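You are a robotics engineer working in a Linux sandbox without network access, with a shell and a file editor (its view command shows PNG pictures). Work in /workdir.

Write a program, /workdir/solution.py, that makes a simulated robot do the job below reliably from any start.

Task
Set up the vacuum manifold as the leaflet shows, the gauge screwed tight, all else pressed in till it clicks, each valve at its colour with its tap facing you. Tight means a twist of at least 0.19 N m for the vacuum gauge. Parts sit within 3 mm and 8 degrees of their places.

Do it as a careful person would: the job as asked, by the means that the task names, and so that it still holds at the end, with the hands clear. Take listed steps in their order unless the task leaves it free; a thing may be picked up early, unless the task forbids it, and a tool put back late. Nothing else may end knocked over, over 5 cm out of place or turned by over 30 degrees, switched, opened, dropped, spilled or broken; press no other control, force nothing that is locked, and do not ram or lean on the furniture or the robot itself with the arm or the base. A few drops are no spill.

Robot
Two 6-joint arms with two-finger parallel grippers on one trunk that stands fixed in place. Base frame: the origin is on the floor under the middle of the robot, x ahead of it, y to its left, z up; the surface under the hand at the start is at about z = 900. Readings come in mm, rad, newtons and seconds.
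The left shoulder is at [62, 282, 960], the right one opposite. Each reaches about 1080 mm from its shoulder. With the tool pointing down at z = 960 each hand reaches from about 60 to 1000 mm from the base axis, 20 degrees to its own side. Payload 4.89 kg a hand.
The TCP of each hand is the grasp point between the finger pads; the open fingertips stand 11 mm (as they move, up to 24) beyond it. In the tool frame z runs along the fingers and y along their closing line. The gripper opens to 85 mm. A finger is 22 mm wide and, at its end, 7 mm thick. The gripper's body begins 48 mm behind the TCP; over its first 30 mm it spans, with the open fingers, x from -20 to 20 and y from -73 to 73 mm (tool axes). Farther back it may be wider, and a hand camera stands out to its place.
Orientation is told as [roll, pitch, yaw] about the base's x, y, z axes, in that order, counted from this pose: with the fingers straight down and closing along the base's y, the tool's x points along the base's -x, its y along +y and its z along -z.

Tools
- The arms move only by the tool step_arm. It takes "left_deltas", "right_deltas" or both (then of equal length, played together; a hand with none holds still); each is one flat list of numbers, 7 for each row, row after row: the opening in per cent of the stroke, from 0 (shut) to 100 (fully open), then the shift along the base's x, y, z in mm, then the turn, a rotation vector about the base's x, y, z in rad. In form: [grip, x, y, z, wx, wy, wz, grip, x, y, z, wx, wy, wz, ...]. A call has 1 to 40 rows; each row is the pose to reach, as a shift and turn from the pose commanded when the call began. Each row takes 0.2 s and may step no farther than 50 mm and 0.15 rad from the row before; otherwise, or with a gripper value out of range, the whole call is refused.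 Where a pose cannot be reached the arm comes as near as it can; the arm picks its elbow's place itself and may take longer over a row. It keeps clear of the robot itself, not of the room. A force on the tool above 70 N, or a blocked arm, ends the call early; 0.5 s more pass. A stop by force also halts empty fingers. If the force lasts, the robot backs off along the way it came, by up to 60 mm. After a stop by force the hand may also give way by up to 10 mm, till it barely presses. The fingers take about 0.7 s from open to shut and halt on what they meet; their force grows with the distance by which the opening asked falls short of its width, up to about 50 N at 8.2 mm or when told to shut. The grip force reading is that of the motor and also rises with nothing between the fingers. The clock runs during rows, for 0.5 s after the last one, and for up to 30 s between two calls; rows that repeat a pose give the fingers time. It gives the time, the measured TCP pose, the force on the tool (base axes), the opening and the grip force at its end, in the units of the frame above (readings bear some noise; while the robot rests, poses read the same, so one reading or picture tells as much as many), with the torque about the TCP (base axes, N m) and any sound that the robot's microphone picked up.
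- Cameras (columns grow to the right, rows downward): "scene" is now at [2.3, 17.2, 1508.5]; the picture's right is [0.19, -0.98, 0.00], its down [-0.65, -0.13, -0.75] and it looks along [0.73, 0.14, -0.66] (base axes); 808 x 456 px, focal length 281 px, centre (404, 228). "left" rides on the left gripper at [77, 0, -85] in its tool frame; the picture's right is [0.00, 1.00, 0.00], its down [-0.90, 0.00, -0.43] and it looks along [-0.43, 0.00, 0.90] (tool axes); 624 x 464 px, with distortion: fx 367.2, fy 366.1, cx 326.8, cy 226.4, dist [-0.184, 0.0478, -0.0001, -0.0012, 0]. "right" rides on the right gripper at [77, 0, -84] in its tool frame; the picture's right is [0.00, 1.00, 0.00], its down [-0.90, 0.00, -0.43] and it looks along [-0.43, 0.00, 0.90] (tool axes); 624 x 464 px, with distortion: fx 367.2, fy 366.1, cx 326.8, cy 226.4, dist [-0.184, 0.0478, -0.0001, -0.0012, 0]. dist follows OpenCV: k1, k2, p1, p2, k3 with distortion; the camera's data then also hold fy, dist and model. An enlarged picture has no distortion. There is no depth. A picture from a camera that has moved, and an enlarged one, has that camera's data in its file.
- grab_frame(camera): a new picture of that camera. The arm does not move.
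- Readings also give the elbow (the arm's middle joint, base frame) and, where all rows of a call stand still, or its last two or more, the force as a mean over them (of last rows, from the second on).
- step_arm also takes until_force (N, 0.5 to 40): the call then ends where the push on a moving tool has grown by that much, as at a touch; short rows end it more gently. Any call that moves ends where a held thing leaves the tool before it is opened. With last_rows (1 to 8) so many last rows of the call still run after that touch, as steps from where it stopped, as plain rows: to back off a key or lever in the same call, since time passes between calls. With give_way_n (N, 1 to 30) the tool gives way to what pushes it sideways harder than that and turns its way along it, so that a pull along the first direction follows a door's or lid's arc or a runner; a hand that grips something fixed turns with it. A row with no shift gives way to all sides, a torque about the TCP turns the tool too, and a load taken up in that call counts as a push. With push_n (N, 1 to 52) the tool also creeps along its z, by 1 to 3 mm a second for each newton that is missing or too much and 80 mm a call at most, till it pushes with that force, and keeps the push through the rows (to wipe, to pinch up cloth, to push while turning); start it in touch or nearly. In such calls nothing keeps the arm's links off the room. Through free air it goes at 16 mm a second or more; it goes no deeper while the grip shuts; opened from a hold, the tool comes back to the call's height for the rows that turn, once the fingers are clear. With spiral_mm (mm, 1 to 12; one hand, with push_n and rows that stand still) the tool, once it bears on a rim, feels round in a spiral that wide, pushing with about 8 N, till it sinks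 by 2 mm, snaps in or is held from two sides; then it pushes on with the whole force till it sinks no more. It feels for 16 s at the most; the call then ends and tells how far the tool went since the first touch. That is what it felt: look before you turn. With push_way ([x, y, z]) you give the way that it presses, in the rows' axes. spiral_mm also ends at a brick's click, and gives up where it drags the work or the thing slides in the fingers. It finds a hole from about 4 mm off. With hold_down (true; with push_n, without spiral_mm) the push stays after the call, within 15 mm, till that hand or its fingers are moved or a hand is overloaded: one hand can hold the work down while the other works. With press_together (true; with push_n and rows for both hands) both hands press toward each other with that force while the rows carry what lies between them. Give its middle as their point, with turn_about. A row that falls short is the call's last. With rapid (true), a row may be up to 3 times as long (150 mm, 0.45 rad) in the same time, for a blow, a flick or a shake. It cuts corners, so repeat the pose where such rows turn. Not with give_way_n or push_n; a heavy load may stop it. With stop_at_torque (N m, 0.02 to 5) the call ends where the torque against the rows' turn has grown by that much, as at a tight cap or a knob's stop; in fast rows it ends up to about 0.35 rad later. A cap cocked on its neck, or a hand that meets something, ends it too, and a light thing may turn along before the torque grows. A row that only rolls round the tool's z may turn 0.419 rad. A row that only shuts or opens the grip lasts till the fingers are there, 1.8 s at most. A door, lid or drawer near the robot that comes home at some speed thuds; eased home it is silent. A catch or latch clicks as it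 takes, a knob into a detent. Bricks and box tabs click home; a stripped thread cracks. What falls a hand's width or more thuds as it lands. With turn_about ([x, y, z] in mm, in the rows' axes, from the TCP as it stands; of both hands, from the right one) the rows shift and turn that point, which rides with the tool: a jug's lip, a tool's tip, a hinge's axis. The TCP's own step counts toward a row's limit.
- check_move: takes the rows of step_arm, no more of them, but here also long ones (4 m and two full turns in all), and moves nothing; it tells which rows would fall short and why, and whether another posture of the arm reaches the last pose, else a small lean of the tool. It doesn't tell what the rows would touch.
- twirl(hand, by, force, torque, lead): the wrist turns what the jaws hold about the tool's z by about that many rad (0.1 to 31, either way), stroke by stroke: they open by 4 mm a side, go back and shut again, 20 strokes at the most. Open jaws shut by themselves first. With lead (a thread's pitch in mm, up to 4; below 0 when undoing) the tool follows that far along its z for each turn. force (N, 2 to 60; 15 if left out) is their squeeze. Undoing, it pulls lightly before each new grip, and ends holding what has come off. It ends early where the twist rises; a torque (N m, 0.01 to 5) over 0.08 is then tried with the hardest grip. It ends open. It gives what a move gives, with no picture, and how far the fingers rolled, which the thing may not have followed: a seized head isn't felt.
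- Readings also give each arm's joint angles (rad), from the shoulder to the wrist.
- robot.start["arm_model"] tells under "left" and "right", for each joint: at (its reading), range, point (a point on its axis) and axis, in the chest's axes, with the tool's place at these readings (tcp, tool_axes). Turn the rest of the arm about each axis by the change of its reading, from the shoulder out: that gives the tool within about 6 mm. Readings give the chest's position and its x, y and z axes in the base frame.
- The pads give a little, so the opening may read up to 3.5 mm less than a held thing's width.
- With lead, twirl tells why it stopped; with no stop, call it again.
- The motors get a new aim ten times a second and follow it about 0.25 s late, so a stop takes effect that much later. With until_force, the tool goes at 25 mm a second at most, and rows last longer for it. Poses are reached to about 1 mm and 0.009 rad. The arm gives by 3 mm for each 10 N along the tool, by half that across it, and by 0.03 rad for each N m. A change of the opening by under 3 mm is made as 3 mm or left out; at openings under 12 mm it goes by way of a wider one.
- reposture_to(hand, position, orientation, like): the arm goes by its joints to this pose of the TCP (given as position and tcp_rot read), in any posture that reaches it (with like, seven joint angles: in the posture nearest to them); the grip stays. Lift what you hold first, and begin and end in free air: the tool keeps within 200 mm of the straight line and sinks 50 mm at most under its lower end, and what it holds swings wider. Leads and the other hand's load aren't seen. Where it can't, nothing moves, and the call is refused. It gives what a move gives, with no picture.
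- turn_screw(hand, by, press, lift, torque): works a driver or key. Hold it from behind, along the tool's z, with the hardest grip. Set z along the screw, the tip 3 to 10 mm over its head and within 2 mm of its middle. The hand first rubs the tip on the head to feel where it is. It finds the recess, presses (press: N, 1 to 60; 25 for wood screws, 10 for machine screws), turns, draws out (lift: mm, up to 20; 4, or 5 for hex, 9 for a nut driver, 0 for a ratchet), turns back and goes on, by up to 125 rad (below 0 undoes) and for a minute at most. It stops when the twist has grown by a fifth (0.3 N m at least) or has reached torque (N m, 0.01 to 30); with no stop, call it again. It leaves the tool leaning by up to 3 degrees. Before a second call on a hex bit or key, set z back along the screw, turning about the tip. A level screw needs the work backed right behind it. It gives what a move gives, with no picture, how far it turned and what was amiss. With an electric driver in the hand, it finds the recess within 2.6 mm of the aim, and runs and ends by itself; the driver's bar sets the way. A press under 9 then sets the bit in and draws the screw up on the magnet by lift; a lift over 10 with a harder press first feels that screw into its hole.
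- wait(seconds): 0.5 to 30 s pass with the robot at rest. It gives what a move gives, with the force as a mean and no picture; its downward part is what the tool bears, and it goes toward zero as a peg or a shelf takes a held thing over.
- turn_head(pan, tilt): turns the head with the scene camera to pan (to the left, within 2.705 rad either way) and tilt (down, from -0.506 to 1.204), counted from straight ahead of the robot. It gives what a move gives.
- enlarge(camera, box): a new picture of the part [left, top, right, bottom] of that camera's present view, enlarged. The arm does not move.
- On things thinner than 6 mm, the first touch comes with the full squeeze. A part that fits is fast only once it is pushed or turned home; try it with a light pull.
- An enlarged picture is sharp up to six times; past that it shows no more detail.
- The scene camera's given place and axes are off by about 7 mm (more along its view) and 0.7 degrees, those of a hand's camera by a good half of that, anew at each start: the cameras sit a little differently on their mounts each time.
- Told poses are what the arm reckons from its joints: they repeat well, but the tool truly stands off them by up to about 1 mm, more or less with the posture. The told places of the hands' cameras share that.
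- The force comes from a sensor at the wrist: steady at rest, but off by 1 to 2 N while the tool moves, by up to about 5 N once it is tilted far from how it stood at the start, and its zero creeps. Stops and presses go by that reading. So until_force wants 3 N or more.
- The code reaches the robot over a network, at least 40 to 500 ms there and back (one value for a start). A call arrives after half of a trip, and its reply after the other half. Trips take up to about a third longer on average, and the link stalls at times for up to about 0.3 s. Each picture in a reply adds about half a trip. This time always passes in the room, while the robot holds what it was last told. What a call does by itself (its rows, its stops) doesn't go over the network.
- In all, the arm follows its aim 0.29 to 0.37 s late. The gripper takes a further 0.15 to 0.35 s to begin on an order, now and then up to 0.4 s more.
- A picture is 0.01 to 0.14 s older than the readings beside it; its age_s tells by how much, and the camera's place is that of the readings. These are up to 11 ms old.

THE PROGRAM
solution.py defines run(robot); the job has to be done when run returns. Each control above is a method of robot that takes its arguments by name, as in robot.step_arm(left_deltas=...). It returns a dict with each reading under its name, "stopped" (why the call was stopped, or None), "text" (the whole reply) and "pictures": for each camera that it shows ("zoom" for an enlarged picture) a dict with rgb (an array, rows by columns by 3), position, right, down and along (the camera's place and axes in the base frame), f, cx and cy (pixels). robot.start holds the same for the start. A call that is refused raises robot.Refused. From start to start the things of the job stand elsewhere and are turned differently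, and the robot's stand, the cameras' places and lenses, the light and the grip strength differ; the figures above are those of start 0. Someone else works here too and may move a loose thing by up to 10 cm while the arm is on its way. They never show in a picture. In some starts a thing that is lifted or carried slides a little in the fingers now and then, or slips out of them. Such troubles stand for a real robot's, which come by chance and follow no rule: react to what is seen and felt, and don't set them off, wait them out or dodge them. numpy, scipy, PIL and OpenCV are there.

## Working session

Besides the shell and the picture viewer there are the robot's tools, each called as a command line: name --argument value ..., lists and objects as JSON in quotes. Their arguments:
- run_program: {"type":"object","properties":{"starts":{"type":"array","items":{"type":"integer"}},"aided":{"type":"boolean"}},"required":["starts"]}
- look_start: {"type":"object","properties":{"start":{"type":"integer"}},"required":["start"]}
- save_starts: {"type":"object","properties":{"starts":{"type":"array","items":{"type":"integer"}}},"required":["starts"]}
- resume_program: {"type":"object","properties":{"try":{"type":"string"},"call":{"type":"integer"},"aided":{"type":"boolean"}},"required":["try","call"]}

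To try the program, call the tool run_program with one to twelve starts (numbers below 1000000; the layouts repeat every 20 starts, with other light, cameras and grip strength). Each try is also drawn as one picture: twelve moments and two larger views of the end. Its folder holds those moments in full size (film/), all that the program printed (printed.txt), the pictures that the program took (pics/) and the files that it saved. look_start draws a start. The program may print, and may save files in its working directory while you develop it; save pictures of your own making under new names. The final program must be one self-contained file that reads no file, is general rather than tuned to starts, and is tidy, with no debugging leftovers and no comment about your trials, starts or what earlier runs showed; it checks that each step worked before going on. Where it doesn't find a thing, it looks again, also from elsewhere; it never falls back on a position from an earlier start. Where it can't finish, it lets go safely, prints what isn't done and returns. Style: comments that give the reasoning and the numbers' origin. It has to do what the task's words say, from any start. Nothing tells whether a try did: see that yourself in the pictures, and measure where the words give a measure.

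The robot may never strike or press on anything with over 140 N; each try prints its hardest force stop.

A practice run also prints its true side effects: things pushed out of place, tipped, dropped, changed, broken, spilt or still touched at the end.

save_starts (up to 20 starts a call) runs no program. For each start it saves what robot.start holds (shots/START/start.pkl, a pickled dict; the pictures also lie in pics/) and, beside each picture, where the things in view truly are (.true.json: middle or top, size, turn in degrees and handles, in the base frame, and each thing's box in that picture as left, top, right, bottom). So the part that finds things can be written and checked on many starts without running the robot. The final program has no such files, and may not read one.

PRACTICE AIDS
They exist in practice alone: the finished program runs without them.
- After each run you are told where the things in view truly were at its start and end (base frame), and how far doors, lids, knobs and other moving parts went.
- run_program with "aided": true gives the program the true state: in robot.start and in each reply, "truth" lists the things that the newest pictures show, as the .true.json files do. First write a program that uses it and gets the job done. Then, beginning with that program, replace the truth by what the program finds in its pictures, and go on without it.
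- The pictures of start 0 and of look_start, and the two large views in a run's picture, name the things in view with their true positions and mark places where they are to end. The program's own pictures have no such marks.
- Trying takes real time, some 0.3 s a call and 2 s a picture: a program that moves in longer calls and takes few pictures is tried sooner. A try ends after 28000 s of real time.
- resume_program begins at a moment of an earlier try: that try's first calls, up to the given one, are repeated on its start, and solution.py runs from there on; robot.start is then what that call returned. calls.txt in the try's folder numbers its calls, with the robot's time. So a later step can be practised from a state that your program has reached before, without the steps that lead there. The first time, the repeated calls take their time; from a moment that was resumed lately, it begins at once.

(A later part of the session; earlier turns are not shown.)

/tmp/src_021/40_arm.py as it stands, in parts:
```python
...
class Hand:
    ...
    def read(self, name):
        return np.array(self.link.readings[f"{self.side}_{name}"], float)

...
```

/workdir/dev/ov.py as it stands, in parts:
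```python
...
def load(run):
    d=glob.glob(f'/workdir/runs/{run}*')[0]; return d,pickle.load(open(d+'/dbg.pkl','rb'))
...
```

run_program --starts '[0,11,13]'

```text
start 0: the program ran to its end; ended at 1369 s after 472 calls; force stops 0; side effects: none; picture: runs/022_start0/film.png
truly, at the start (base frame, mm): vacuum gauge middle [657.0, -248.0, 950.0], turned -90.0 degrees; luer stopper middle [635.0, 515.0, 911.0], turned 25.0 degrees; luer stopper middle [709.0, 73.0, 911.0], turned -106.0 degrees; red luer valve middle [661.0, 306.0, 912.0], turned -45.0 degrees; yellow luer valve middle [617.0, 465.0, 931.0], turned -90.0 degrees; green luer valve middle [687.0, 465.0, 931.0], turned -90.0 degrees; blue luer valve middle [557.0, 349.0, 912.0], turned 72.0 degrees; binding column middle [622.0, -140.0, 942.0], turned -90.0 degrees; binding column middle [622.0, -190.0, 942.0], turned -90.0 degrees; binding column middle [692.0, -140.0, 942.0], turned -90.0 degrees; binding column middle [692.0, -190.0, 942.0], turned -90.0 degrees; vacuum manifold middle [607.0, 108.0, 934.0], turned -90.0 degrees; valve holder middle [657.0, 410.0, 912.0], turned -90.0 degrees; manifold tray middle [657.0, 110.0, 906.0], turned -90.0 degrees
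truly, at the end (base frame, mm): vacuum gauge middle [433.0, 1.0, 917.0], turned 37.0 degrees; luer stopper middle [636.0, 513.0, 911.0], turned -60.0 degrees; red luer valve middle [661.0, 306.0, 912.0], turned -45.0 degrees; yellow luer valve middle [617.0, 465.0, 931.0], turned -90.0 degrees; green luer valve middle [687.0, 465.0, 931.0], turned -90.0 degrees; blue luer valve middle [557.0, 349.0, 912.0], turned 72.0 degrees; binding column middle [622.0, -140.0, 942.0], turned -90.0 degrees; binding column middle [622.0, -190.0, 942.0], turned -90.0 degrees; binding column middle [692.0, -140.0, 942.0], turned -90.0 degrees; binding column middle [692.0, -190.0, 942.0], turned -90.0 degrees; vacuum manifold middle [607.0, 108.0, 934.0], turned -90.0 degrees; manifold tray middle [657.0, 110.0, 906.0], turned -90.0 degrees; column holder middle [657.0, -190.0, 921.0], turned -90.0 degrees; rear unit fourth drawer middle [440.0, -250.0, 684.0], slid to 0.0 (shut 0.0, open 300.0); valve holder middle [657.0, 410.0, 912.0], turned -90.0 degrees
truly, parts that move: rear unit fourth drawer slides from 0 (shut) to 300 (open) mm: 0 at the start, 0 to 0 on the way, 0 at the end; film box flap turns from 0 (shut) to 120 (open) degrees: 16 at the start, 16 to 16 on the way, 16 at the end
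 51  109.5   !! the gauge slipped from the right hand
144  410.2     !! the right hand can't get at the gauge
241  709.2     !! the gauge isn't where it was
310  904.8     !! the gauge isn't where it was
385 1128.3     !! the gauge isn't where it was
472 1368.3     !! the gauge isn't where it was
cpu 769

start 11: the program ran to its end; ended at 1417 s after 537 calls; force stops 0; side effects: none; picture: runs/022_start11/film.png
truly, at the start (base frame, mm): vacuum gauge middle [757.0, -298.0, 950.0], turned -90.0 degrees; luer stopper middle [844.0, 402.0, 911.0], turned 49.0 degrees; luer stopper middle [798.0, 517.0, 907.0], turned 27.0 degrees; red luer valve middle [868.0, 313.0, 912.0], turned -149.0 degrees; yellow luer valve middle [717.0, 415.0, 931.0], turned -90.0 degrees; green luer valve middle [787.0, 415.0, 931.0], turned -90.0 degrees; blue luer valve middle [717.0, 360.0, 931.0], turned -90.0 degrees; binding column middle [722.0, -190.0, 942.0], turned -90.0 degrees; binding column middle [722.0, -240.0, 942.0], turned -90.0 degrees; binding column middle [792.0, -190.0, 942.0], turned -90.0 degrees; binding column middle [792.0, -240.0, 942.0], turned -90.0 degrees; valve holder middle [757.0, 360.0, 912.0], turned -90.0 degrees; vacuum manifold middle [707.0, 58.0, 934.0], turned -90.0 degrees
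truly, at the end (base frame, mm): vacuum gauge middle [531.0, 1.0, 924.0], turned -29.0 degrees; luer stopper middle [845.0, 401.0, 911.0], turned -45.0 degrees; luer stopper middle [798.0, 517.0, 907.0], turned 27.0 degrees; red luer valve middle [868.0, 313.0, 912.0], turned -149.0 degrees; yellow luer valve middle [717.0, 415.0, 931.0], turned -90.0 degrees; green luer valve middle [787.0, 415.0, 931.0], turned -90.0 degrees; blue luer valve middle [717.0, 360.0, 931.0], turned -90.0 degrees; binding column middle [720.0, -189.0, 942.0], turned -90.0 degrees; binding column middle [723.0, -240.0, 942.0], turned -91.0 degrees; binding column middle [792.0, -190.0, 942.0], turned -90.0 degrees; binding column middle [794.0, -239.0, 942.0], turned -90.0 degrees; vacuum manifold middle [707.0, 58.0, 934.0], turned -90.0 degrees; manifold tray middle [757.0, 60.0, 906.0], turned -90.0 degrees; column holder middle [757.0, -240.0, 921.0], turned -90.0 degrees; rear unit fourth drawer middle [540.0, -300.0, 684.0], slid to 0.0 (shut 0.0, open 300.0); valve holder middle [757.0, 360.0, 912.0], turned -90.0 degrees
truly, parts that move: rear unit fourth drawer slides from 0 (shut) to 300 (open) mm: 0 at the start, 0 to 0 on the way, 0 at the end; film box flap turns from 0 (shut) to 120 (open) degrees: 16 at the start, 16 to 16 on the way, 16 at the end
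 48   85.1   !! the gauge slipped from the right hand
206  534.6    !! the fingers didn't shut on the gauge as they should
288  758.8    !! the fingers didn't shut on the gauge as they should
370  992.5    !! the fingers didn't shut on the gauge as they should
456 1206.1    !! the fingers didn't shut on the gauge as they should
537 1417.2    !! the fingers didn't shut on the gauge as they should
cpu 927

start 13: the program ran to its end; ended at 2002 s after 828 calls; force stops 0; side effects: none; picture: runs/022_start13/film.png
truly, at the start (base frame, mm): vacuum gauge middle [857.0, -248.0, 950.0], turned -90.0 degrees; luer stopper middle [969.0, 200.0, 911.0], turned -9.0 degrees; luer stopper middle [737.0, 435.0, 911.0], turned 53.0 degrees; red luer valve middle [982.0, 395.0, 912.0], turned 134.0 degrees; yellow luer valve middle [831.0, 511.0, 915.0], turned -63.0 degrees; green luer valve middle [884.0, 562.0, 908.0], turned 91.0 degrees; blue luer valve middle [817.0, 410.0, 931.0], turned -90.0 degrees; binding column middle [822.0, -140.0, 942.0], turned -90.0 degrees; binding column middle [822.0, -190.0, 942.0], turned -90.0 degrees; binding column middle [892.0, -140.0, 942.0], turned -90.0 degrees; binding column middle [892.0, -190.0, 942.0], turned -90.0 degrees
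truly, at the end (base frame, mm): vacuum gauge middle [812.0, -5.0, 977.0], turned -89.0 degrees; luer stopper middle [970.0, 201.0, 911.0], turned 33.0 degrees; luer stopper middle [737.0, 436.0, 911.0], turned 65.0 degrees; red luer valve middle [982.0, 395.0, 912.0], turned 134.0 degrees; yellow luer valve middle [831.0, 511.0, 915.0], turned -62.0 degrees; green luer valve middle [884.0, 562.0, 908.0], turned 91.0 degrees; blue luer valve middle [807.0, 84.0, 976.0], turned -90.0 degrees; binding column middle [824.0, -141.0, 942.0], turned -91.0 degrees; binding column middle [826.0, -50.0, 930.0], turned -108.0 degrees; binding column middle [892.0, -140.0, 942.0], turned -90.0 degrees; binding column middle [892.0, -190.0, 942.0], turned -90.0 degrees; column holder middle [857.0, -190.0, 921.0], turned -90.0 degrees; vacuum manifold middle [808.0, 107.0, 934.0], turned -90.0 degrees; manifold tray middle [857.0, 110.0, 906.0], turned -90.0 degrees; rear unit fourth drawer middle [640.0, -250.0, 684.0], slid to 0.0 (shut 0.0, open 300.0); sealing film box middle [1225.0, -80.0, 962.0], turned 84.0 degrees
truly, parts that move: rear unit fourth drawer slides from 0 (shut) to 300 (open) mm: 0 at the start, 0 to 0 on the way, 0 at the end; film box flap turns from 0 (shut) to 120 (open) degrees: 16 at the start, 16 to 16 on the way, 16 at the end
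199  592.1   !! the column slipped from the right hand
338  915.0     !! the column isn't where it was
466 1205.8     !! the column isn't where it was
593 1490.4     !! the column isn't where it was
708 1733.2     !! the column isn't where it was
828 2001.1     !! the column isn't where it was
cpu 1061
```

```bash
cd /workdir; f(){ grep -v "spot\|fit \|grasp .* None\|find_\|cal \|touch" $1 | cut -c1-170; }; f runs/022_start0/log.txt | sed -n '/INJECT/,$p' | head -42; echo ......; grep "spot.*gau" runs/022_start0/log.txt | head -40 | awk '{$2="";print}' | tr '\n' ';'
```

```text
 49  104.5   INJECT gauge 9
 51  109.5   !! the gauge slipped from the right hand
With gauge: the gauge slipped from the right hand.
 51  109.5 STEP the gauge 1 ['col[ 693 -190  942]t0', 'col[ 693 -140  942]t0', 'col[ 623 -140  942]t0', 'col[ 623 -190  942]t0', 'sto[709  74 911]t91', 'sto[635 515 911]t
 51  109.5 recover gauge 
141  368.7 fit_part gauge 
141  368.7  fetch gauge 
141  368.7   seek gauge
141  368.7   take_top gauge  
141  368.7      grasp right c3.83 w47.6 lean49 yaw121 [646.14 -49.42 939.22] 0.0s
141  368.7    take right gauge  
141  368.7       grasp right c3.83 w47.6 lean49 yaw121 [646.14 -49.42 939.22] 0.0s
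144  410.2     !! the right hand can't get at the gauge
With gauge: the right hand can't get at the gauge.
144  410.2 STEP the gauge 2 ['col[ 623 -140  942]t0', 'col[ 623 -191  942]t0', 'sto[708  74 911]t89', 'gre[693 466 931]t7', 'sto[636 514 911]t91', 'red[664 304 912]t93', 
144  410.2 recover gauge 
222  626.6 fit_part gauge 
222  626.6  fetch gauge 
222  626.6   seek gauge
222  626.6   take_top gauge  
222  626.6     grasp left c0.04 w47.6 lean0 yaw-20 [655.47 -53.17 946.36] 0.1s
222  626.6   take left gauge  
222  626.6      grasp left c0.04 w47.6 lean0 yaw-20 [655.47 -53.17 946.36] 0.1s
226  664.0      grasp left c0.00 w47.6 lean0 yaw-20 [655.4  -52.46 946.07] 0.1s
230  678.8      shut left 47.3 49.0 [-0.3  0.1  0.2]
231  681.5   lay_down left
237  696.6   take_top gauge  
237  696.6      grasp right c0.08 w47.6 lean50 yaw23 [414.89   7.66 934.66] 0.0s
237  696.6    take right gauge  
237  696.6       grasp right c0.08 w47.6 lean50 yaw23 [414.89   7.66 934.66] 0.0s
241  709.2     !! the gauge isn't where it was
With gauge: the gauge isn't where it was.
241  709.2 STEP the gauge 3 ['col[ 693 -190  942]t0', 'col[ 693 -140  942]t0', 'col[ 623 -140  942]t0', 'col[ 623 -191  942]t0', 'red[664 304 912]t92', 'gre[693 465 931]t
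241  709.2 recover gauge 
307  883.5 fit_part gauge 
307  883.5  fetch gauge 
307  883.5   seek gauge
307  883.5   take_top gauge  
307  883.5      grasp right c0.08 w47.6 lean50 yaw19 [415.33   8.05 934.95] 0.0s
307  883.5    take right gauge  
307  883.5       grasp right c0.08 w47.6 lean50 yaw19 [415.33   8.05 934.95] 0.0s
310  904.8     !! the gauge isn't where it was
......
67  spot 0.36 gau[559 155 930]t97;70  spot 0.35 gau[544 151 929]t94;85  spot 0.40 gau[519 124 928]t93;88  spot 0.53 gau[664 -54 923]t49;89  spot 0.39 gau[636 306 923]t52;90  spot 0.38 gau[519 117 928]t93;92  spot 0.54 gau[664 -54 923]t49;98  spot 0.38 gau[634 306 923]t52;99  spot 0.37 gau[636 306 923]t52;100  spot 0.55 gau[664 -55 923]t49;100  spot 0.55 gau[664 -54 923]t49;108  spot 0.34 gau[622 505 930]t99;117  spot 0.35 gau[499 91 923]t54;117  spot 0.34 gau[499 132 923]t54;132  spot 0.54 gau[664 -56 923]t49;134  spot 0.53 gau[664 -56 923]t49;134  spot 0.54 gau[664 -56 923]t49;138  spot 0.63 gau[664 -56 923]t49;138  spot 0.59 gau[664 -56 923]t49;141  spot 0.53 gau[664 -56 923]t49;141  spot 0.53 gau[664 -56 923]t49;144  spot 0.72 gau[663 -55 923]t50;144  spot 0.72 gau[663 -55 923]t50;164  spot 0.36 gau[544 153 929]t94;166  spot 0.30 gau[528 173 928]t91;175  spot 0.38 gau[520 114 929]t93;177  spot 0.56 gau[664 -55 923]t49;178  spot 0.38 gau[635 305 923]t52;179  spot 0.41 gau[520 136 929]t93;181  spot 0.52 gau[665 -55 923]t49;193  spot 0.44 gau[646 505 930]t99;203  spot 0.34 gau[487 111 920]t56;203  spot 0.34 gau[487 110 920]t56;209  spot 0.34 gau[487 132 920]t56;214  spot 0.54 gau[664 -56 923]t49;214  spot 0.50 gau[664 -56 923]t49;216  spot 0.34 gau[660 -54 925]t42;216  spot 0.53 gau[664 -56 923]t49;216  spot 0.53 gau[664 -56 923]t49;219  spot 0.53 gau[664 -56 923]t49;
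```

```bash
cd /workdir && f(){ grep -v "spot\|fit \|grasp .* None\|find_\|cal \|touch" $1 | cut -c1-150; }; f runs/022_start11/log.txt | sed -n '/INJECT/,$p' | head -42; echo ......; grep "spot.*gau" runs/022_start11/log.txt | head -30 | awk '{$2="";print}' | tr '\n' ';'; echo; echo =====;  f runs/022_start13/log.txt | sed -n '/INJECT/,$p' | grep -A22 "INJECT col"; grep "spot.*col" runs/022_start13/log.txt | head -40 | awk '{$2="";print}' | tr '\n' ';'
```

```text
 46   80.3   INJECT gauge 10
 48   85.1   !! the gauge slipped from the right hand
With gauge: the gauge slipped from the right hand.
 48   85.1 STEP the gauge 1 ['col[ 792 -240  942]t0', 'col[ 792 -190  942]t0', 'col[ 722 -190  942]t0', 'col[ 722 -240  942]t0', 'sto[799 516 907]t90'
 48   85.1 recover gauge 
121  259.1 fit_part gauge 
121  259.1  fetch gauge 
121  259.1   seek gauge
183  457.2     grasp left c1.16 w47.6 lean21 yaw-160 [ 760.25 -219.56  977.54] 0.7s
183  457.2   take left gauge  
183  457.2      grasp left c1.16 w47.6 lean21 yaw-160 [ 760.25 -219.56  977.54] 0.7s
185  476.4      grasp left c1.02 w47.6 lean21 yaw-159 [ 760.61 -220.84  977.55] 0.5s
189  488.6      shut left 47.7 44.3 [ 0.5 -1.6  1. ]
190  491.0   lay_down left
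196  505.1     grasp right c0.21 w14 lean0 yaw-118 [524.53 -11.9  943.69] 0.0s
196  505.1   take right gauge  
196  505.1      grasp right c0.21 w14 lean0 yaw-118 [524.53 -11.9  943.69] 0.0s
200  520.6      grasp right c0.00 w14 lean0 yaw-118 [524.75 -11.42 943.71] 0.0s
204  531.0      shut right 18.0 44.7 [-1.4  0.3 -0.7]
206  534.6    !! the fingers didn't shut on the gauge as they should
With gauge: the fingers didn't shut on the gauge as they should.
206  534.6 STEP the gauge 2 ['sto[799 516 907]t90', 'sto[845 402 911]t90', 'col[ 723 -240  942]t1', 'col[ 717 -186  943]t1', 'red[864 310 912]t91', 'g
206  534.6 recover gauge 
279  731.3 fit_part gauge 
279  731.3  fetch gauge 
279  731.3   seek gauge
279  731.3     grasp right c0.21 w14 lean0 yaw-119 [524.4  -11.69 944.37] 0.0s
279  731.3   take right gauge  
279  731.3      grasp right c0.21 w14 lean0 yaw-119 [524.4  -11.69 944.37] 0.0s
282  744.0      grasp right c0.00 w14 lean0 yaw-118 [524.52 -11.38 943.71] 0.0s
286  754.9      shut right 18.0 44.8 [-1.2  0.9 -0.6]
288  758.8    !! the fingers didn't shut on the gauge as they should
With gauge: the fingers didn't shut on the gauge as they should.
288  758.8 STEP the gauge 3 ['sto[799 516 907]t90', 'sto[845 402 911]t90', 'col[ 723 -240  942]t0', 'col[ 793 -190  943]t0', 'red[864 311 912]t91', 'y
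288  758.8 recover gauge 
361  957.6 fit_part gauge 
361  957.6  fetch gauge 
361  957.6   seek gauge
361  957.6     grasp right c0.21 w14 lean0 yaw-119 [524.09 -11.34 944.7 ] 0.0s
361  957.6   take right gauge  
361  957.6      grasp right c0.21 w14 lean0 yaw-119 [524.09 -11.34 944.7 ] 0.0s
364  978.2      grasp right c0.00 w14 lean0 yaw-119 [524.1  -11.56 943.42] 0.0s
......
64  spot 0.37 gau[658 101 930]t96;64  spot 0.37 gau[658 64 930]t96;65  spot 0.34 gau[866 308 924]t46;67  spot 0.34 gau[643 102 929]t93;67  spot 0.35 gau[658 103 930]t96;68  spot 0.33 gau[658 105 930]t96;68  spot 0.37 gau[658 66 930]t96;69  spot 0.34 gau[658 104 930]t96;69  spot 0.37 gau[658 64 930]t96;71  spot 0.35 gau[643 102 929]t94;71  spot 0.36 gau[658 102 930]t96;71  spot 0.35 gau[658 65 930]t96;76  spot 0.34 gau[643 102 929]t94;76  spot 0.35 gau[658 102 930]t96;78  spot 0.36 gau[866 330 924]t46;81  spot 0.39 gau[619 40 929]t93;84  spot 0.36 gau[730 255 924]t52;85  spot 0.36 gau[869 314 924]t49;90  spot 0.37 gau[869 314 924]t49;91  spot 0.39 gau[619 74 929]t93;100  spot 0.34 gau[585 58 925]t56;100  spot 0.34 gau[588 57 921]t56;109  spot 0.33 gau[600 37 924]t54;109  spot 0.35 gau[603 86 920]t54;113  spot 0.40 gau[ 752 -228 962]t90;118  spot 0.37 gau[ 719 -288 965]t100;120  spot 0.36 gau[ 719 -288 965]t100;121  spot 0.39 gau[ 751 -228 962]t90;128  spot 0.36 gau[619 37 929]t93;132  spot 0.33 gau[757 255 924]t52;
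=====
197  586.0   INJECT column 11
199  592.1   !! the column slipped from the right hand
With column: the column slipped from the right hand.
199  592.1 STEP the column on valve 5 1 ['gre[885 557 907]t91', 'sto[970 200 911]t90', 'yel[835 511 914]t71', 'red[979 397 911]t92', 'sto[738 435 911]
199  592.1 recover column 
336  882.9 fit_part column 
336  882.9  fetch column 
336  882.9   take_top column  
336  882.9      grasp right c0.04 w18.4 lean55 yaw-5 [ 830.85 -176.54  987.  ] 0.0s
336  882.9    take right column  
336  882.9       grasp right c0.04 w18.4 lean55 yaw-5 [ 830.85 -176.54  987.  ] 0.0s
338  915.0     !! the column isn't where it was
With column: the column isn't where it was.
338  915.0 STEP the column on valve 5 2 ['red[978 396 911]t91', 'yel[835 510 914]t72', 'gre[884 557 907]t91', 'col[833 -64 922]t62']
338  915.0 recover column 
464 1170.7 fit_part column 
464 1170.7  fetch column 
464 1170.7   take_top column  
464 1170.7      grasp right c0.04 w18.4 lean53 yaw-13 [ 828.35 -176.59  986.87] 0.0s
464 1170.7    take right column  
464 1170.7       grasp right c0.04 w18.4 lean53 yaw-13 [ 828.35 -176.59  986.87] 0.0s
466 1205.8     !! the column isn't where it was
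With column: the column isn't where it was.
65  spot 0.33 col[819 407 935]t71;70  spot 0.32 col[819 410 935]t71;73  spot 0.38 col[819 407 935]t72;78  spot 0.32 col[728 127 916]t83;78  spot 0.34 col[738 99 919]t73;78  spot 0.34 col[738 112 919]t73;90  spot 0.31 col[731 93 918]t74;90  spot 0.32 col[728 127 916]t83;90  spot 0.31 col[738 131 919]t73;90  spot 0.31 col[731 93 918]t74;90  spot 0.32 col[728 127 916]t83;138  spot 0.35 col[ 838 -140 939]t170;141  spot 0.35 col[ 838 -140 939]t171;217  spot 0.31 col[727 136 926]t112;255  spot 0.35 col[966 381 922]t63;256  spot 0.34 col[739 103 919]t73;256  spot 0.32 col[727 127 916]t83;256  spot 0.34 col[739 119 919]t73;256  spot 0.32 col[727 127 916]t83;256  spot 0.34 col[739 106 919]t73;257  spot 0.33 col[967 381 922]t63;261  spot 0.35 col[967 381 921]t64;263  spot 0.34 col[967 381 921]t64;265  spot 0.32 col[968 383 921]t64;266  spot 0.32 col[731 127 916]t83;266  spot 0.32 col[727 127 916]t83;268  spot 0.35 col[967 381 922]t63;270  spot 0.35 col[967 381 922]t63;271  spot 0.32 col[970 384 921]t66;273  spot 0.31 col[970 384 921]t66;276  spot 0.32 col[727 127 916]t83;276  spot 0.31 col[727 127 916]t83;323  spot 0.33 col[710 126 927]t115;329  spot 0.35 col[ 832 -143 972]t9;330  spot 0.31 col[ 832 -140 940]t170;334  spot 0.31 col[ 829 -143 952]t99;335  spot 0.37 col[ 835 -149 963]t47;338  spot 0.39 col[833 -64 922]t62;359  spot 0.34 col[740 112 918]t76;372  spot 0.35 col[728 129 914]t89;
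```

```bash
cd /workdir && for r in 0 11 13; do python3 -c "
import pickle;print([e['n'] for e in pickle.load(open('runs/022_start$r/dbg.pkl','rb'))['views'] if abs(e['n']-{0:240,11:190,13:336}[$r])<11])" 2>/dev/null; done; python3 dev/ov.py 022_start0 144 237 241 022_start11 113 185 200 022_start13 329 335 338 2>&1 | tail -3; grep -n "spot.*gau" runs/022_start11/log.txt | awk '$4>0.42' | head -12 | cut -c1-100;  grep -B1 -A1 "^237\|^241" runs/022_start0/log.txt | grep spot
```

```text
[237, 241, 244, 245, 248, 249]
[180, 181, 182, 183, 185, 196, 200]
[328, 329, 330, 331, 332, 333, 334, 335, 336, 338, 341, 342, 345, 346]
51: 64  111.3     spot 0.37 gau[658 101 930]t96
52: 64  111.3     spot 0.37 gau[658  64 930]t96
53: 65  111.3     spot 0.34 gau[866 308 924]t46
59: 67  111.3     spot 0.34 gau[643 102 929]t93
60: 67  111.3     spot 0.35 gau[658 103 930]t96
61: 68  111.3     spot 0.33 gau[658 105 930]t96
62: 68  111.3     spot 0.37 gau[658  66 930]t96
63: 69  111.3     spot 0.34 gau[658 104 930]t96
64: 69  111.3     spot 0.37 gau[658  64 930]t96
68: 71  111.3     spot 0.35 gau[643 102 929]t94
69: 71  111.3     spot 0.36 gau[658 102 930]t96
70: 71  111.3     spot 0.35 gau[658  65 930]t96
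237  696.6      spot 0.75 gau[433   1 919]t50
237  696.6      spot 0.75 gau[433   1 919]t50
241  709.2       spot 0.34 gau[437   5 918]t51
```

View /workdir/v/a.png

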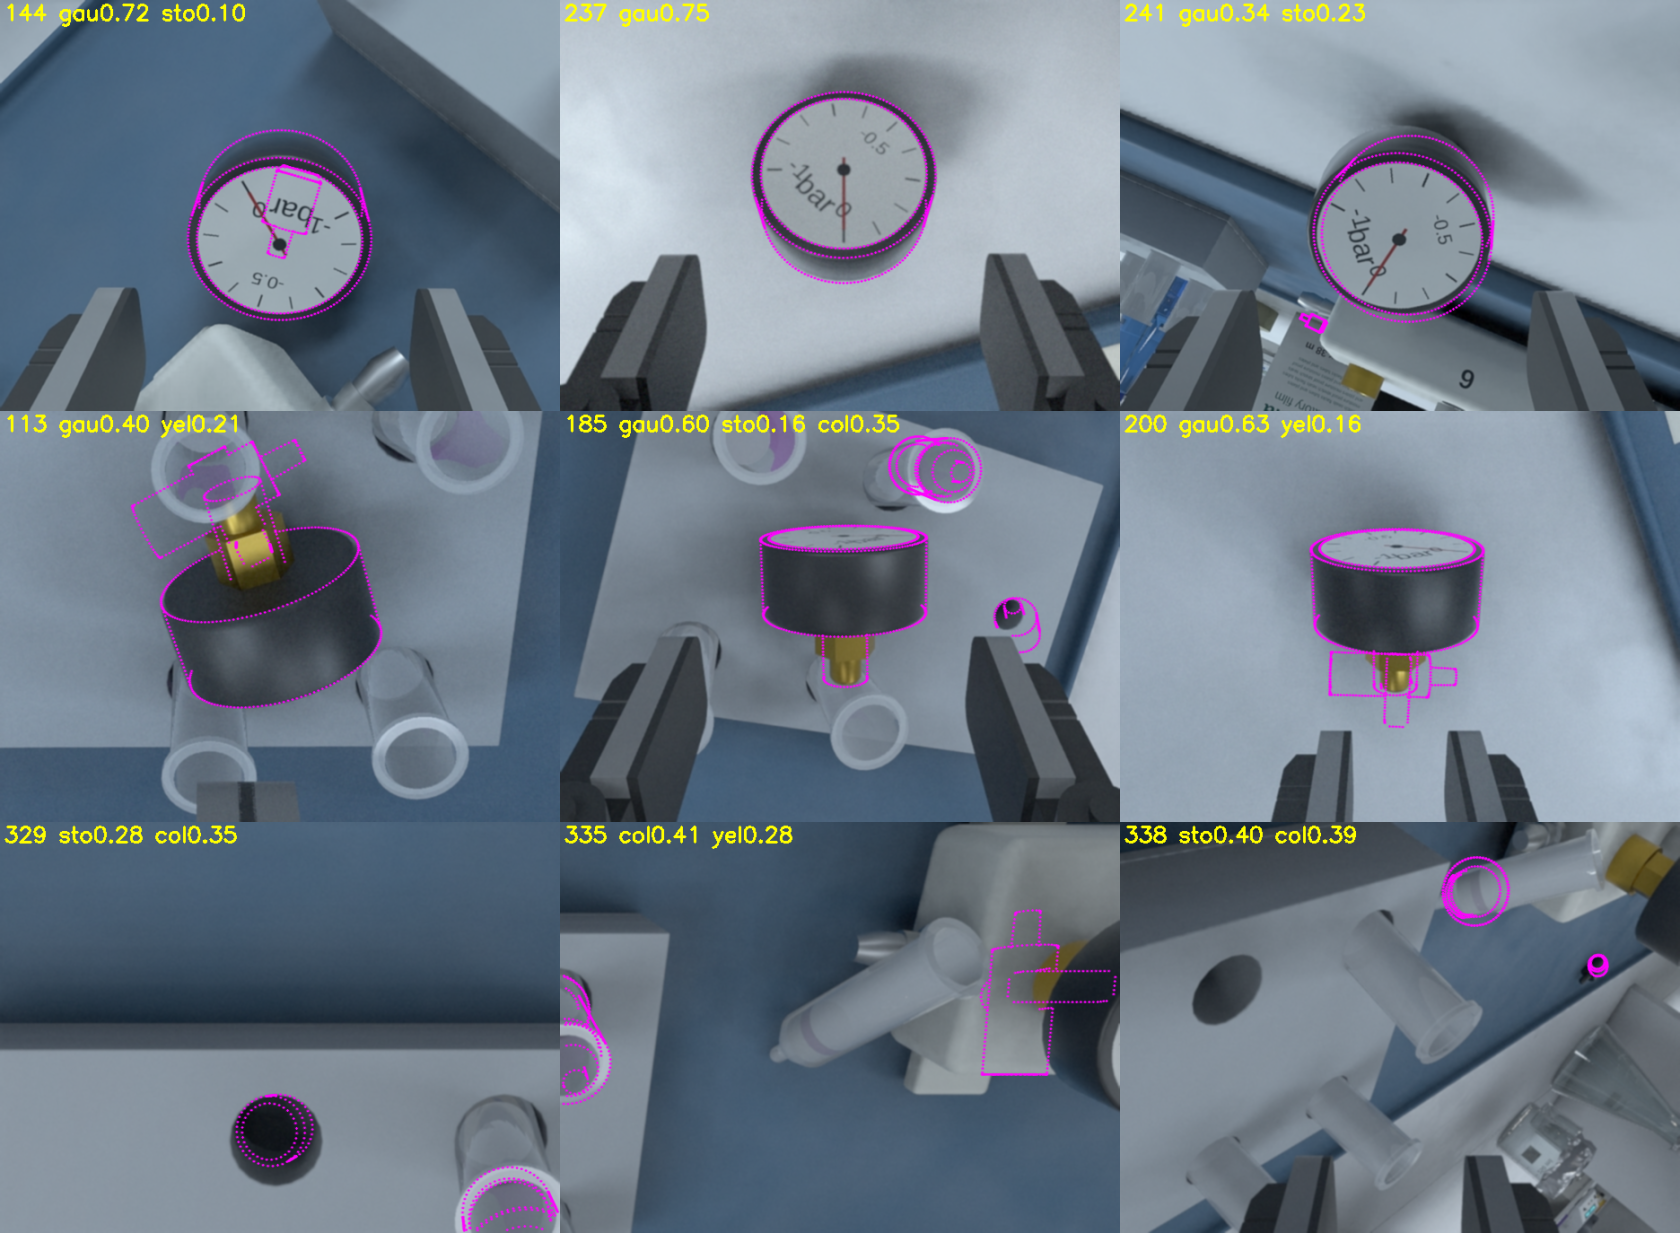

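```bash
cd /workdir && for d in runs/022_* runs/019_*; do echo $d $(stat -c %y $d/pics/000_scene.png | cut -c12-19) $(stat -c %y $d/log.txt | cut -c12-19) $(stat -c %y $d/film.png | cut -c12-19); done; nproc; grep "STEP" runs/022_start13/log.txt | cut -c1-330 | head -7; python3 - <<'EOF'
import sys; sys.argv=['x']
exec(open('/workdir/dev/ov.py').read())
d,D=load('022_start13'); import collections
R=collections.defaultdict(list)
for f in D['fits']:
    if f['who']=='find_racked' and f['name']=='column' and f['score']>.3: R[f['n']].append((round(float(f['score']),2),f['T'][:3,3].round().tolist()))
for n in list(R)[:5]: print(n,R[n],[f['T'][:3,3].round(1) for f in D['fits'] if f['n']==n and f['name']=='rack'])
print(sorted({f['n'] for f in D['fits'] if f['name']=='rack'})[:12])
EOF
```

```text
runs/022_start0 00:00:00 06:07:34 00:00:00
runs/022_start11 00:00:00 06:11:12 00:00:00
runs/022_start13 00:00:00 06:23:08 00:00:00
runs/019_start40 00:00:00 04:43:31 00:00:00
runs/019_start51 00:00:00 04:45:36 00:00:00
runs/019_start53 00:00:00 04:51:04 00:00:00
2
 37   52.1 STEP the gauge 0 ['col[ 892 -192  942]t0', 'col[ 893 -141  942]t0', 'col[ 822 -141  942]t0', 'col[ 822 -191  942]t0', 'gau[ 857 -250  951]t0', 'sto[737 433 911]t90', 'sto[968 199 911]t90', 'blu[823 409 931]t0', 'red[979 397 911]t91', 'gre[885 557 907]t91', 'yel[836 510 914]t73']
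 47  100.6 STEP the gauge 1 ['col[ 892 -192  942]t0', 'col[ 893 -141  942]t0', 'col[ 822 -141  942]t0', 'col[ 822 -191  942]t0', 'sto[737 433 911]t90', 'sto[968 199 911]t90', 'blu[823 409 931]t0', 'red[979 397 911]t91', 'gre[885 557 907]t91', 'yel[836 510 914]t73']
164  513.5 STEP the valve in port 5 0 ['gre[885 557 907]t91', 'col[ 822 -191  942]t0', 'sto[970 200 911]t90', 'blu[822 409 931]t0', 'yel[835 511 914]t71', 'red[979 397 911]t92', 'sto[738 435 911]t90']
189  563.3 STEP the column on valve 5 0 ['gre[885 557 907]t91', 'col[ 822 -191  942]t0', 'sto[970 200 911]t90', 'yel[835 511 914]t71', 'red[979 397 911]t92', 'sto[738 435 911]t90']
199  592.1 STEP the column on valve 5 1 ['gre[885 557 907]t91', 'sto[970 200 911]t90', 'yel[835 511 914]t71', 'red[979 397 911]t92', 'sto[738 435 911]t90']
338  915.0 STEP the column on valve 5 2 ['red[978 396 911]t91', 'yel[835 510 914]t72', 'gre[884 557 907]t91', 'col[833 -64 922]t62']
466 1205.8 STEP the column on valve 5 3 ['gre[884 557 907]t91', 'col[ 892 -191  943]t0', 'col[ 894 -141  943]t0', 'red[977 396 911]t91', 'yel[835 511 914]t71', 'sto[976 293 913]t99']
14 [(0.69, [892.0, -192.0, 917.0]), (0.64, [822.0, -141.0, 916.0]), (0.66, [893.0, -141.0, 917.0]), (0.59, [822.0, -191.0, 917.0])] [array([ 857.5, -191.5,  903.4])]
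58 [(0.52, [822.0, -191.0, 917.0]), (0.32, [828.0, -145.0, 917.0])] [array([ 857.4, -191.6,  904. ])]
210 [(0.31, [829.0, -145.0, 917.0])] [array([ 857.5, -191.6,  903.8])]
349 [(0.7, [892.0, -192.0, 917.0]), (0.45, [894.0, -141.0, 917.0])] [array([ 857.5, -191.5,  903.9])]
477 [(0.69, [892.0, -192.0, 917.0]), (0.45, [893.0, -141.0, 917.0]), (0.3, [828.0, -145.0, 917.0])] [array([ 857.2, -191.5,  903.7])]
[13, 14, 57, 58, 209, 210, 348, 349, 476, 477, 603, 604]
```

```bash
cd /workdir && python3 dev/ov.py 022_start13 14 58 210 349 2>&1 | tail -3; sed -n '/STEP the gauge 0/,/STEP the gauge 1/p' runs/022_start13/log.txt | cut -c1-170 | tail -14
```

```text
 37   52.1  fetch gauge 
 37   52.1   seek gauge
 37   52.1   take_top gauge  
 37   52.1      grasp right c0.03 w47.6 lean0 yaw15 [ 857.27 -249.68  975.64] 0.0s
 37   52.1    take right gauge  
 37   52.1       grasp right c0.03 w47.6 lean0 yaw15 [ 857.27 -249.68  975.64] 0.0s
 40   81.9       fit find_again gauge 0.77 [ 856.9  -248.78  938.08] d [-0.47  0.99 -0.  ] [-0.   0.2 -0.1]
 40   81.9       grasp right c0.00 w47.6 lean0 yaw15 [ 856.91 -248.69  975.64] 0.0s
 44   92.4       shut right 47.5 47.8 [ 0.1 -0.5  0.3]
 45   95.0  line_up right 
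 45   95.0   INJECT gauge 9
 47  100.6   !! the gauge slipped from the right hand
With gauge: the gauge slipped from the right hand.
 47  100.6 STEP the gauge 1 ['col[ 892 -192  942]t0', 'col[ 893 -141  942]t0', 'col[ 822 -141  942]t0', 'col[ 822 -191  942]t0', 'sto[737 433 911]t90', 'sto[968 199 911]t
```

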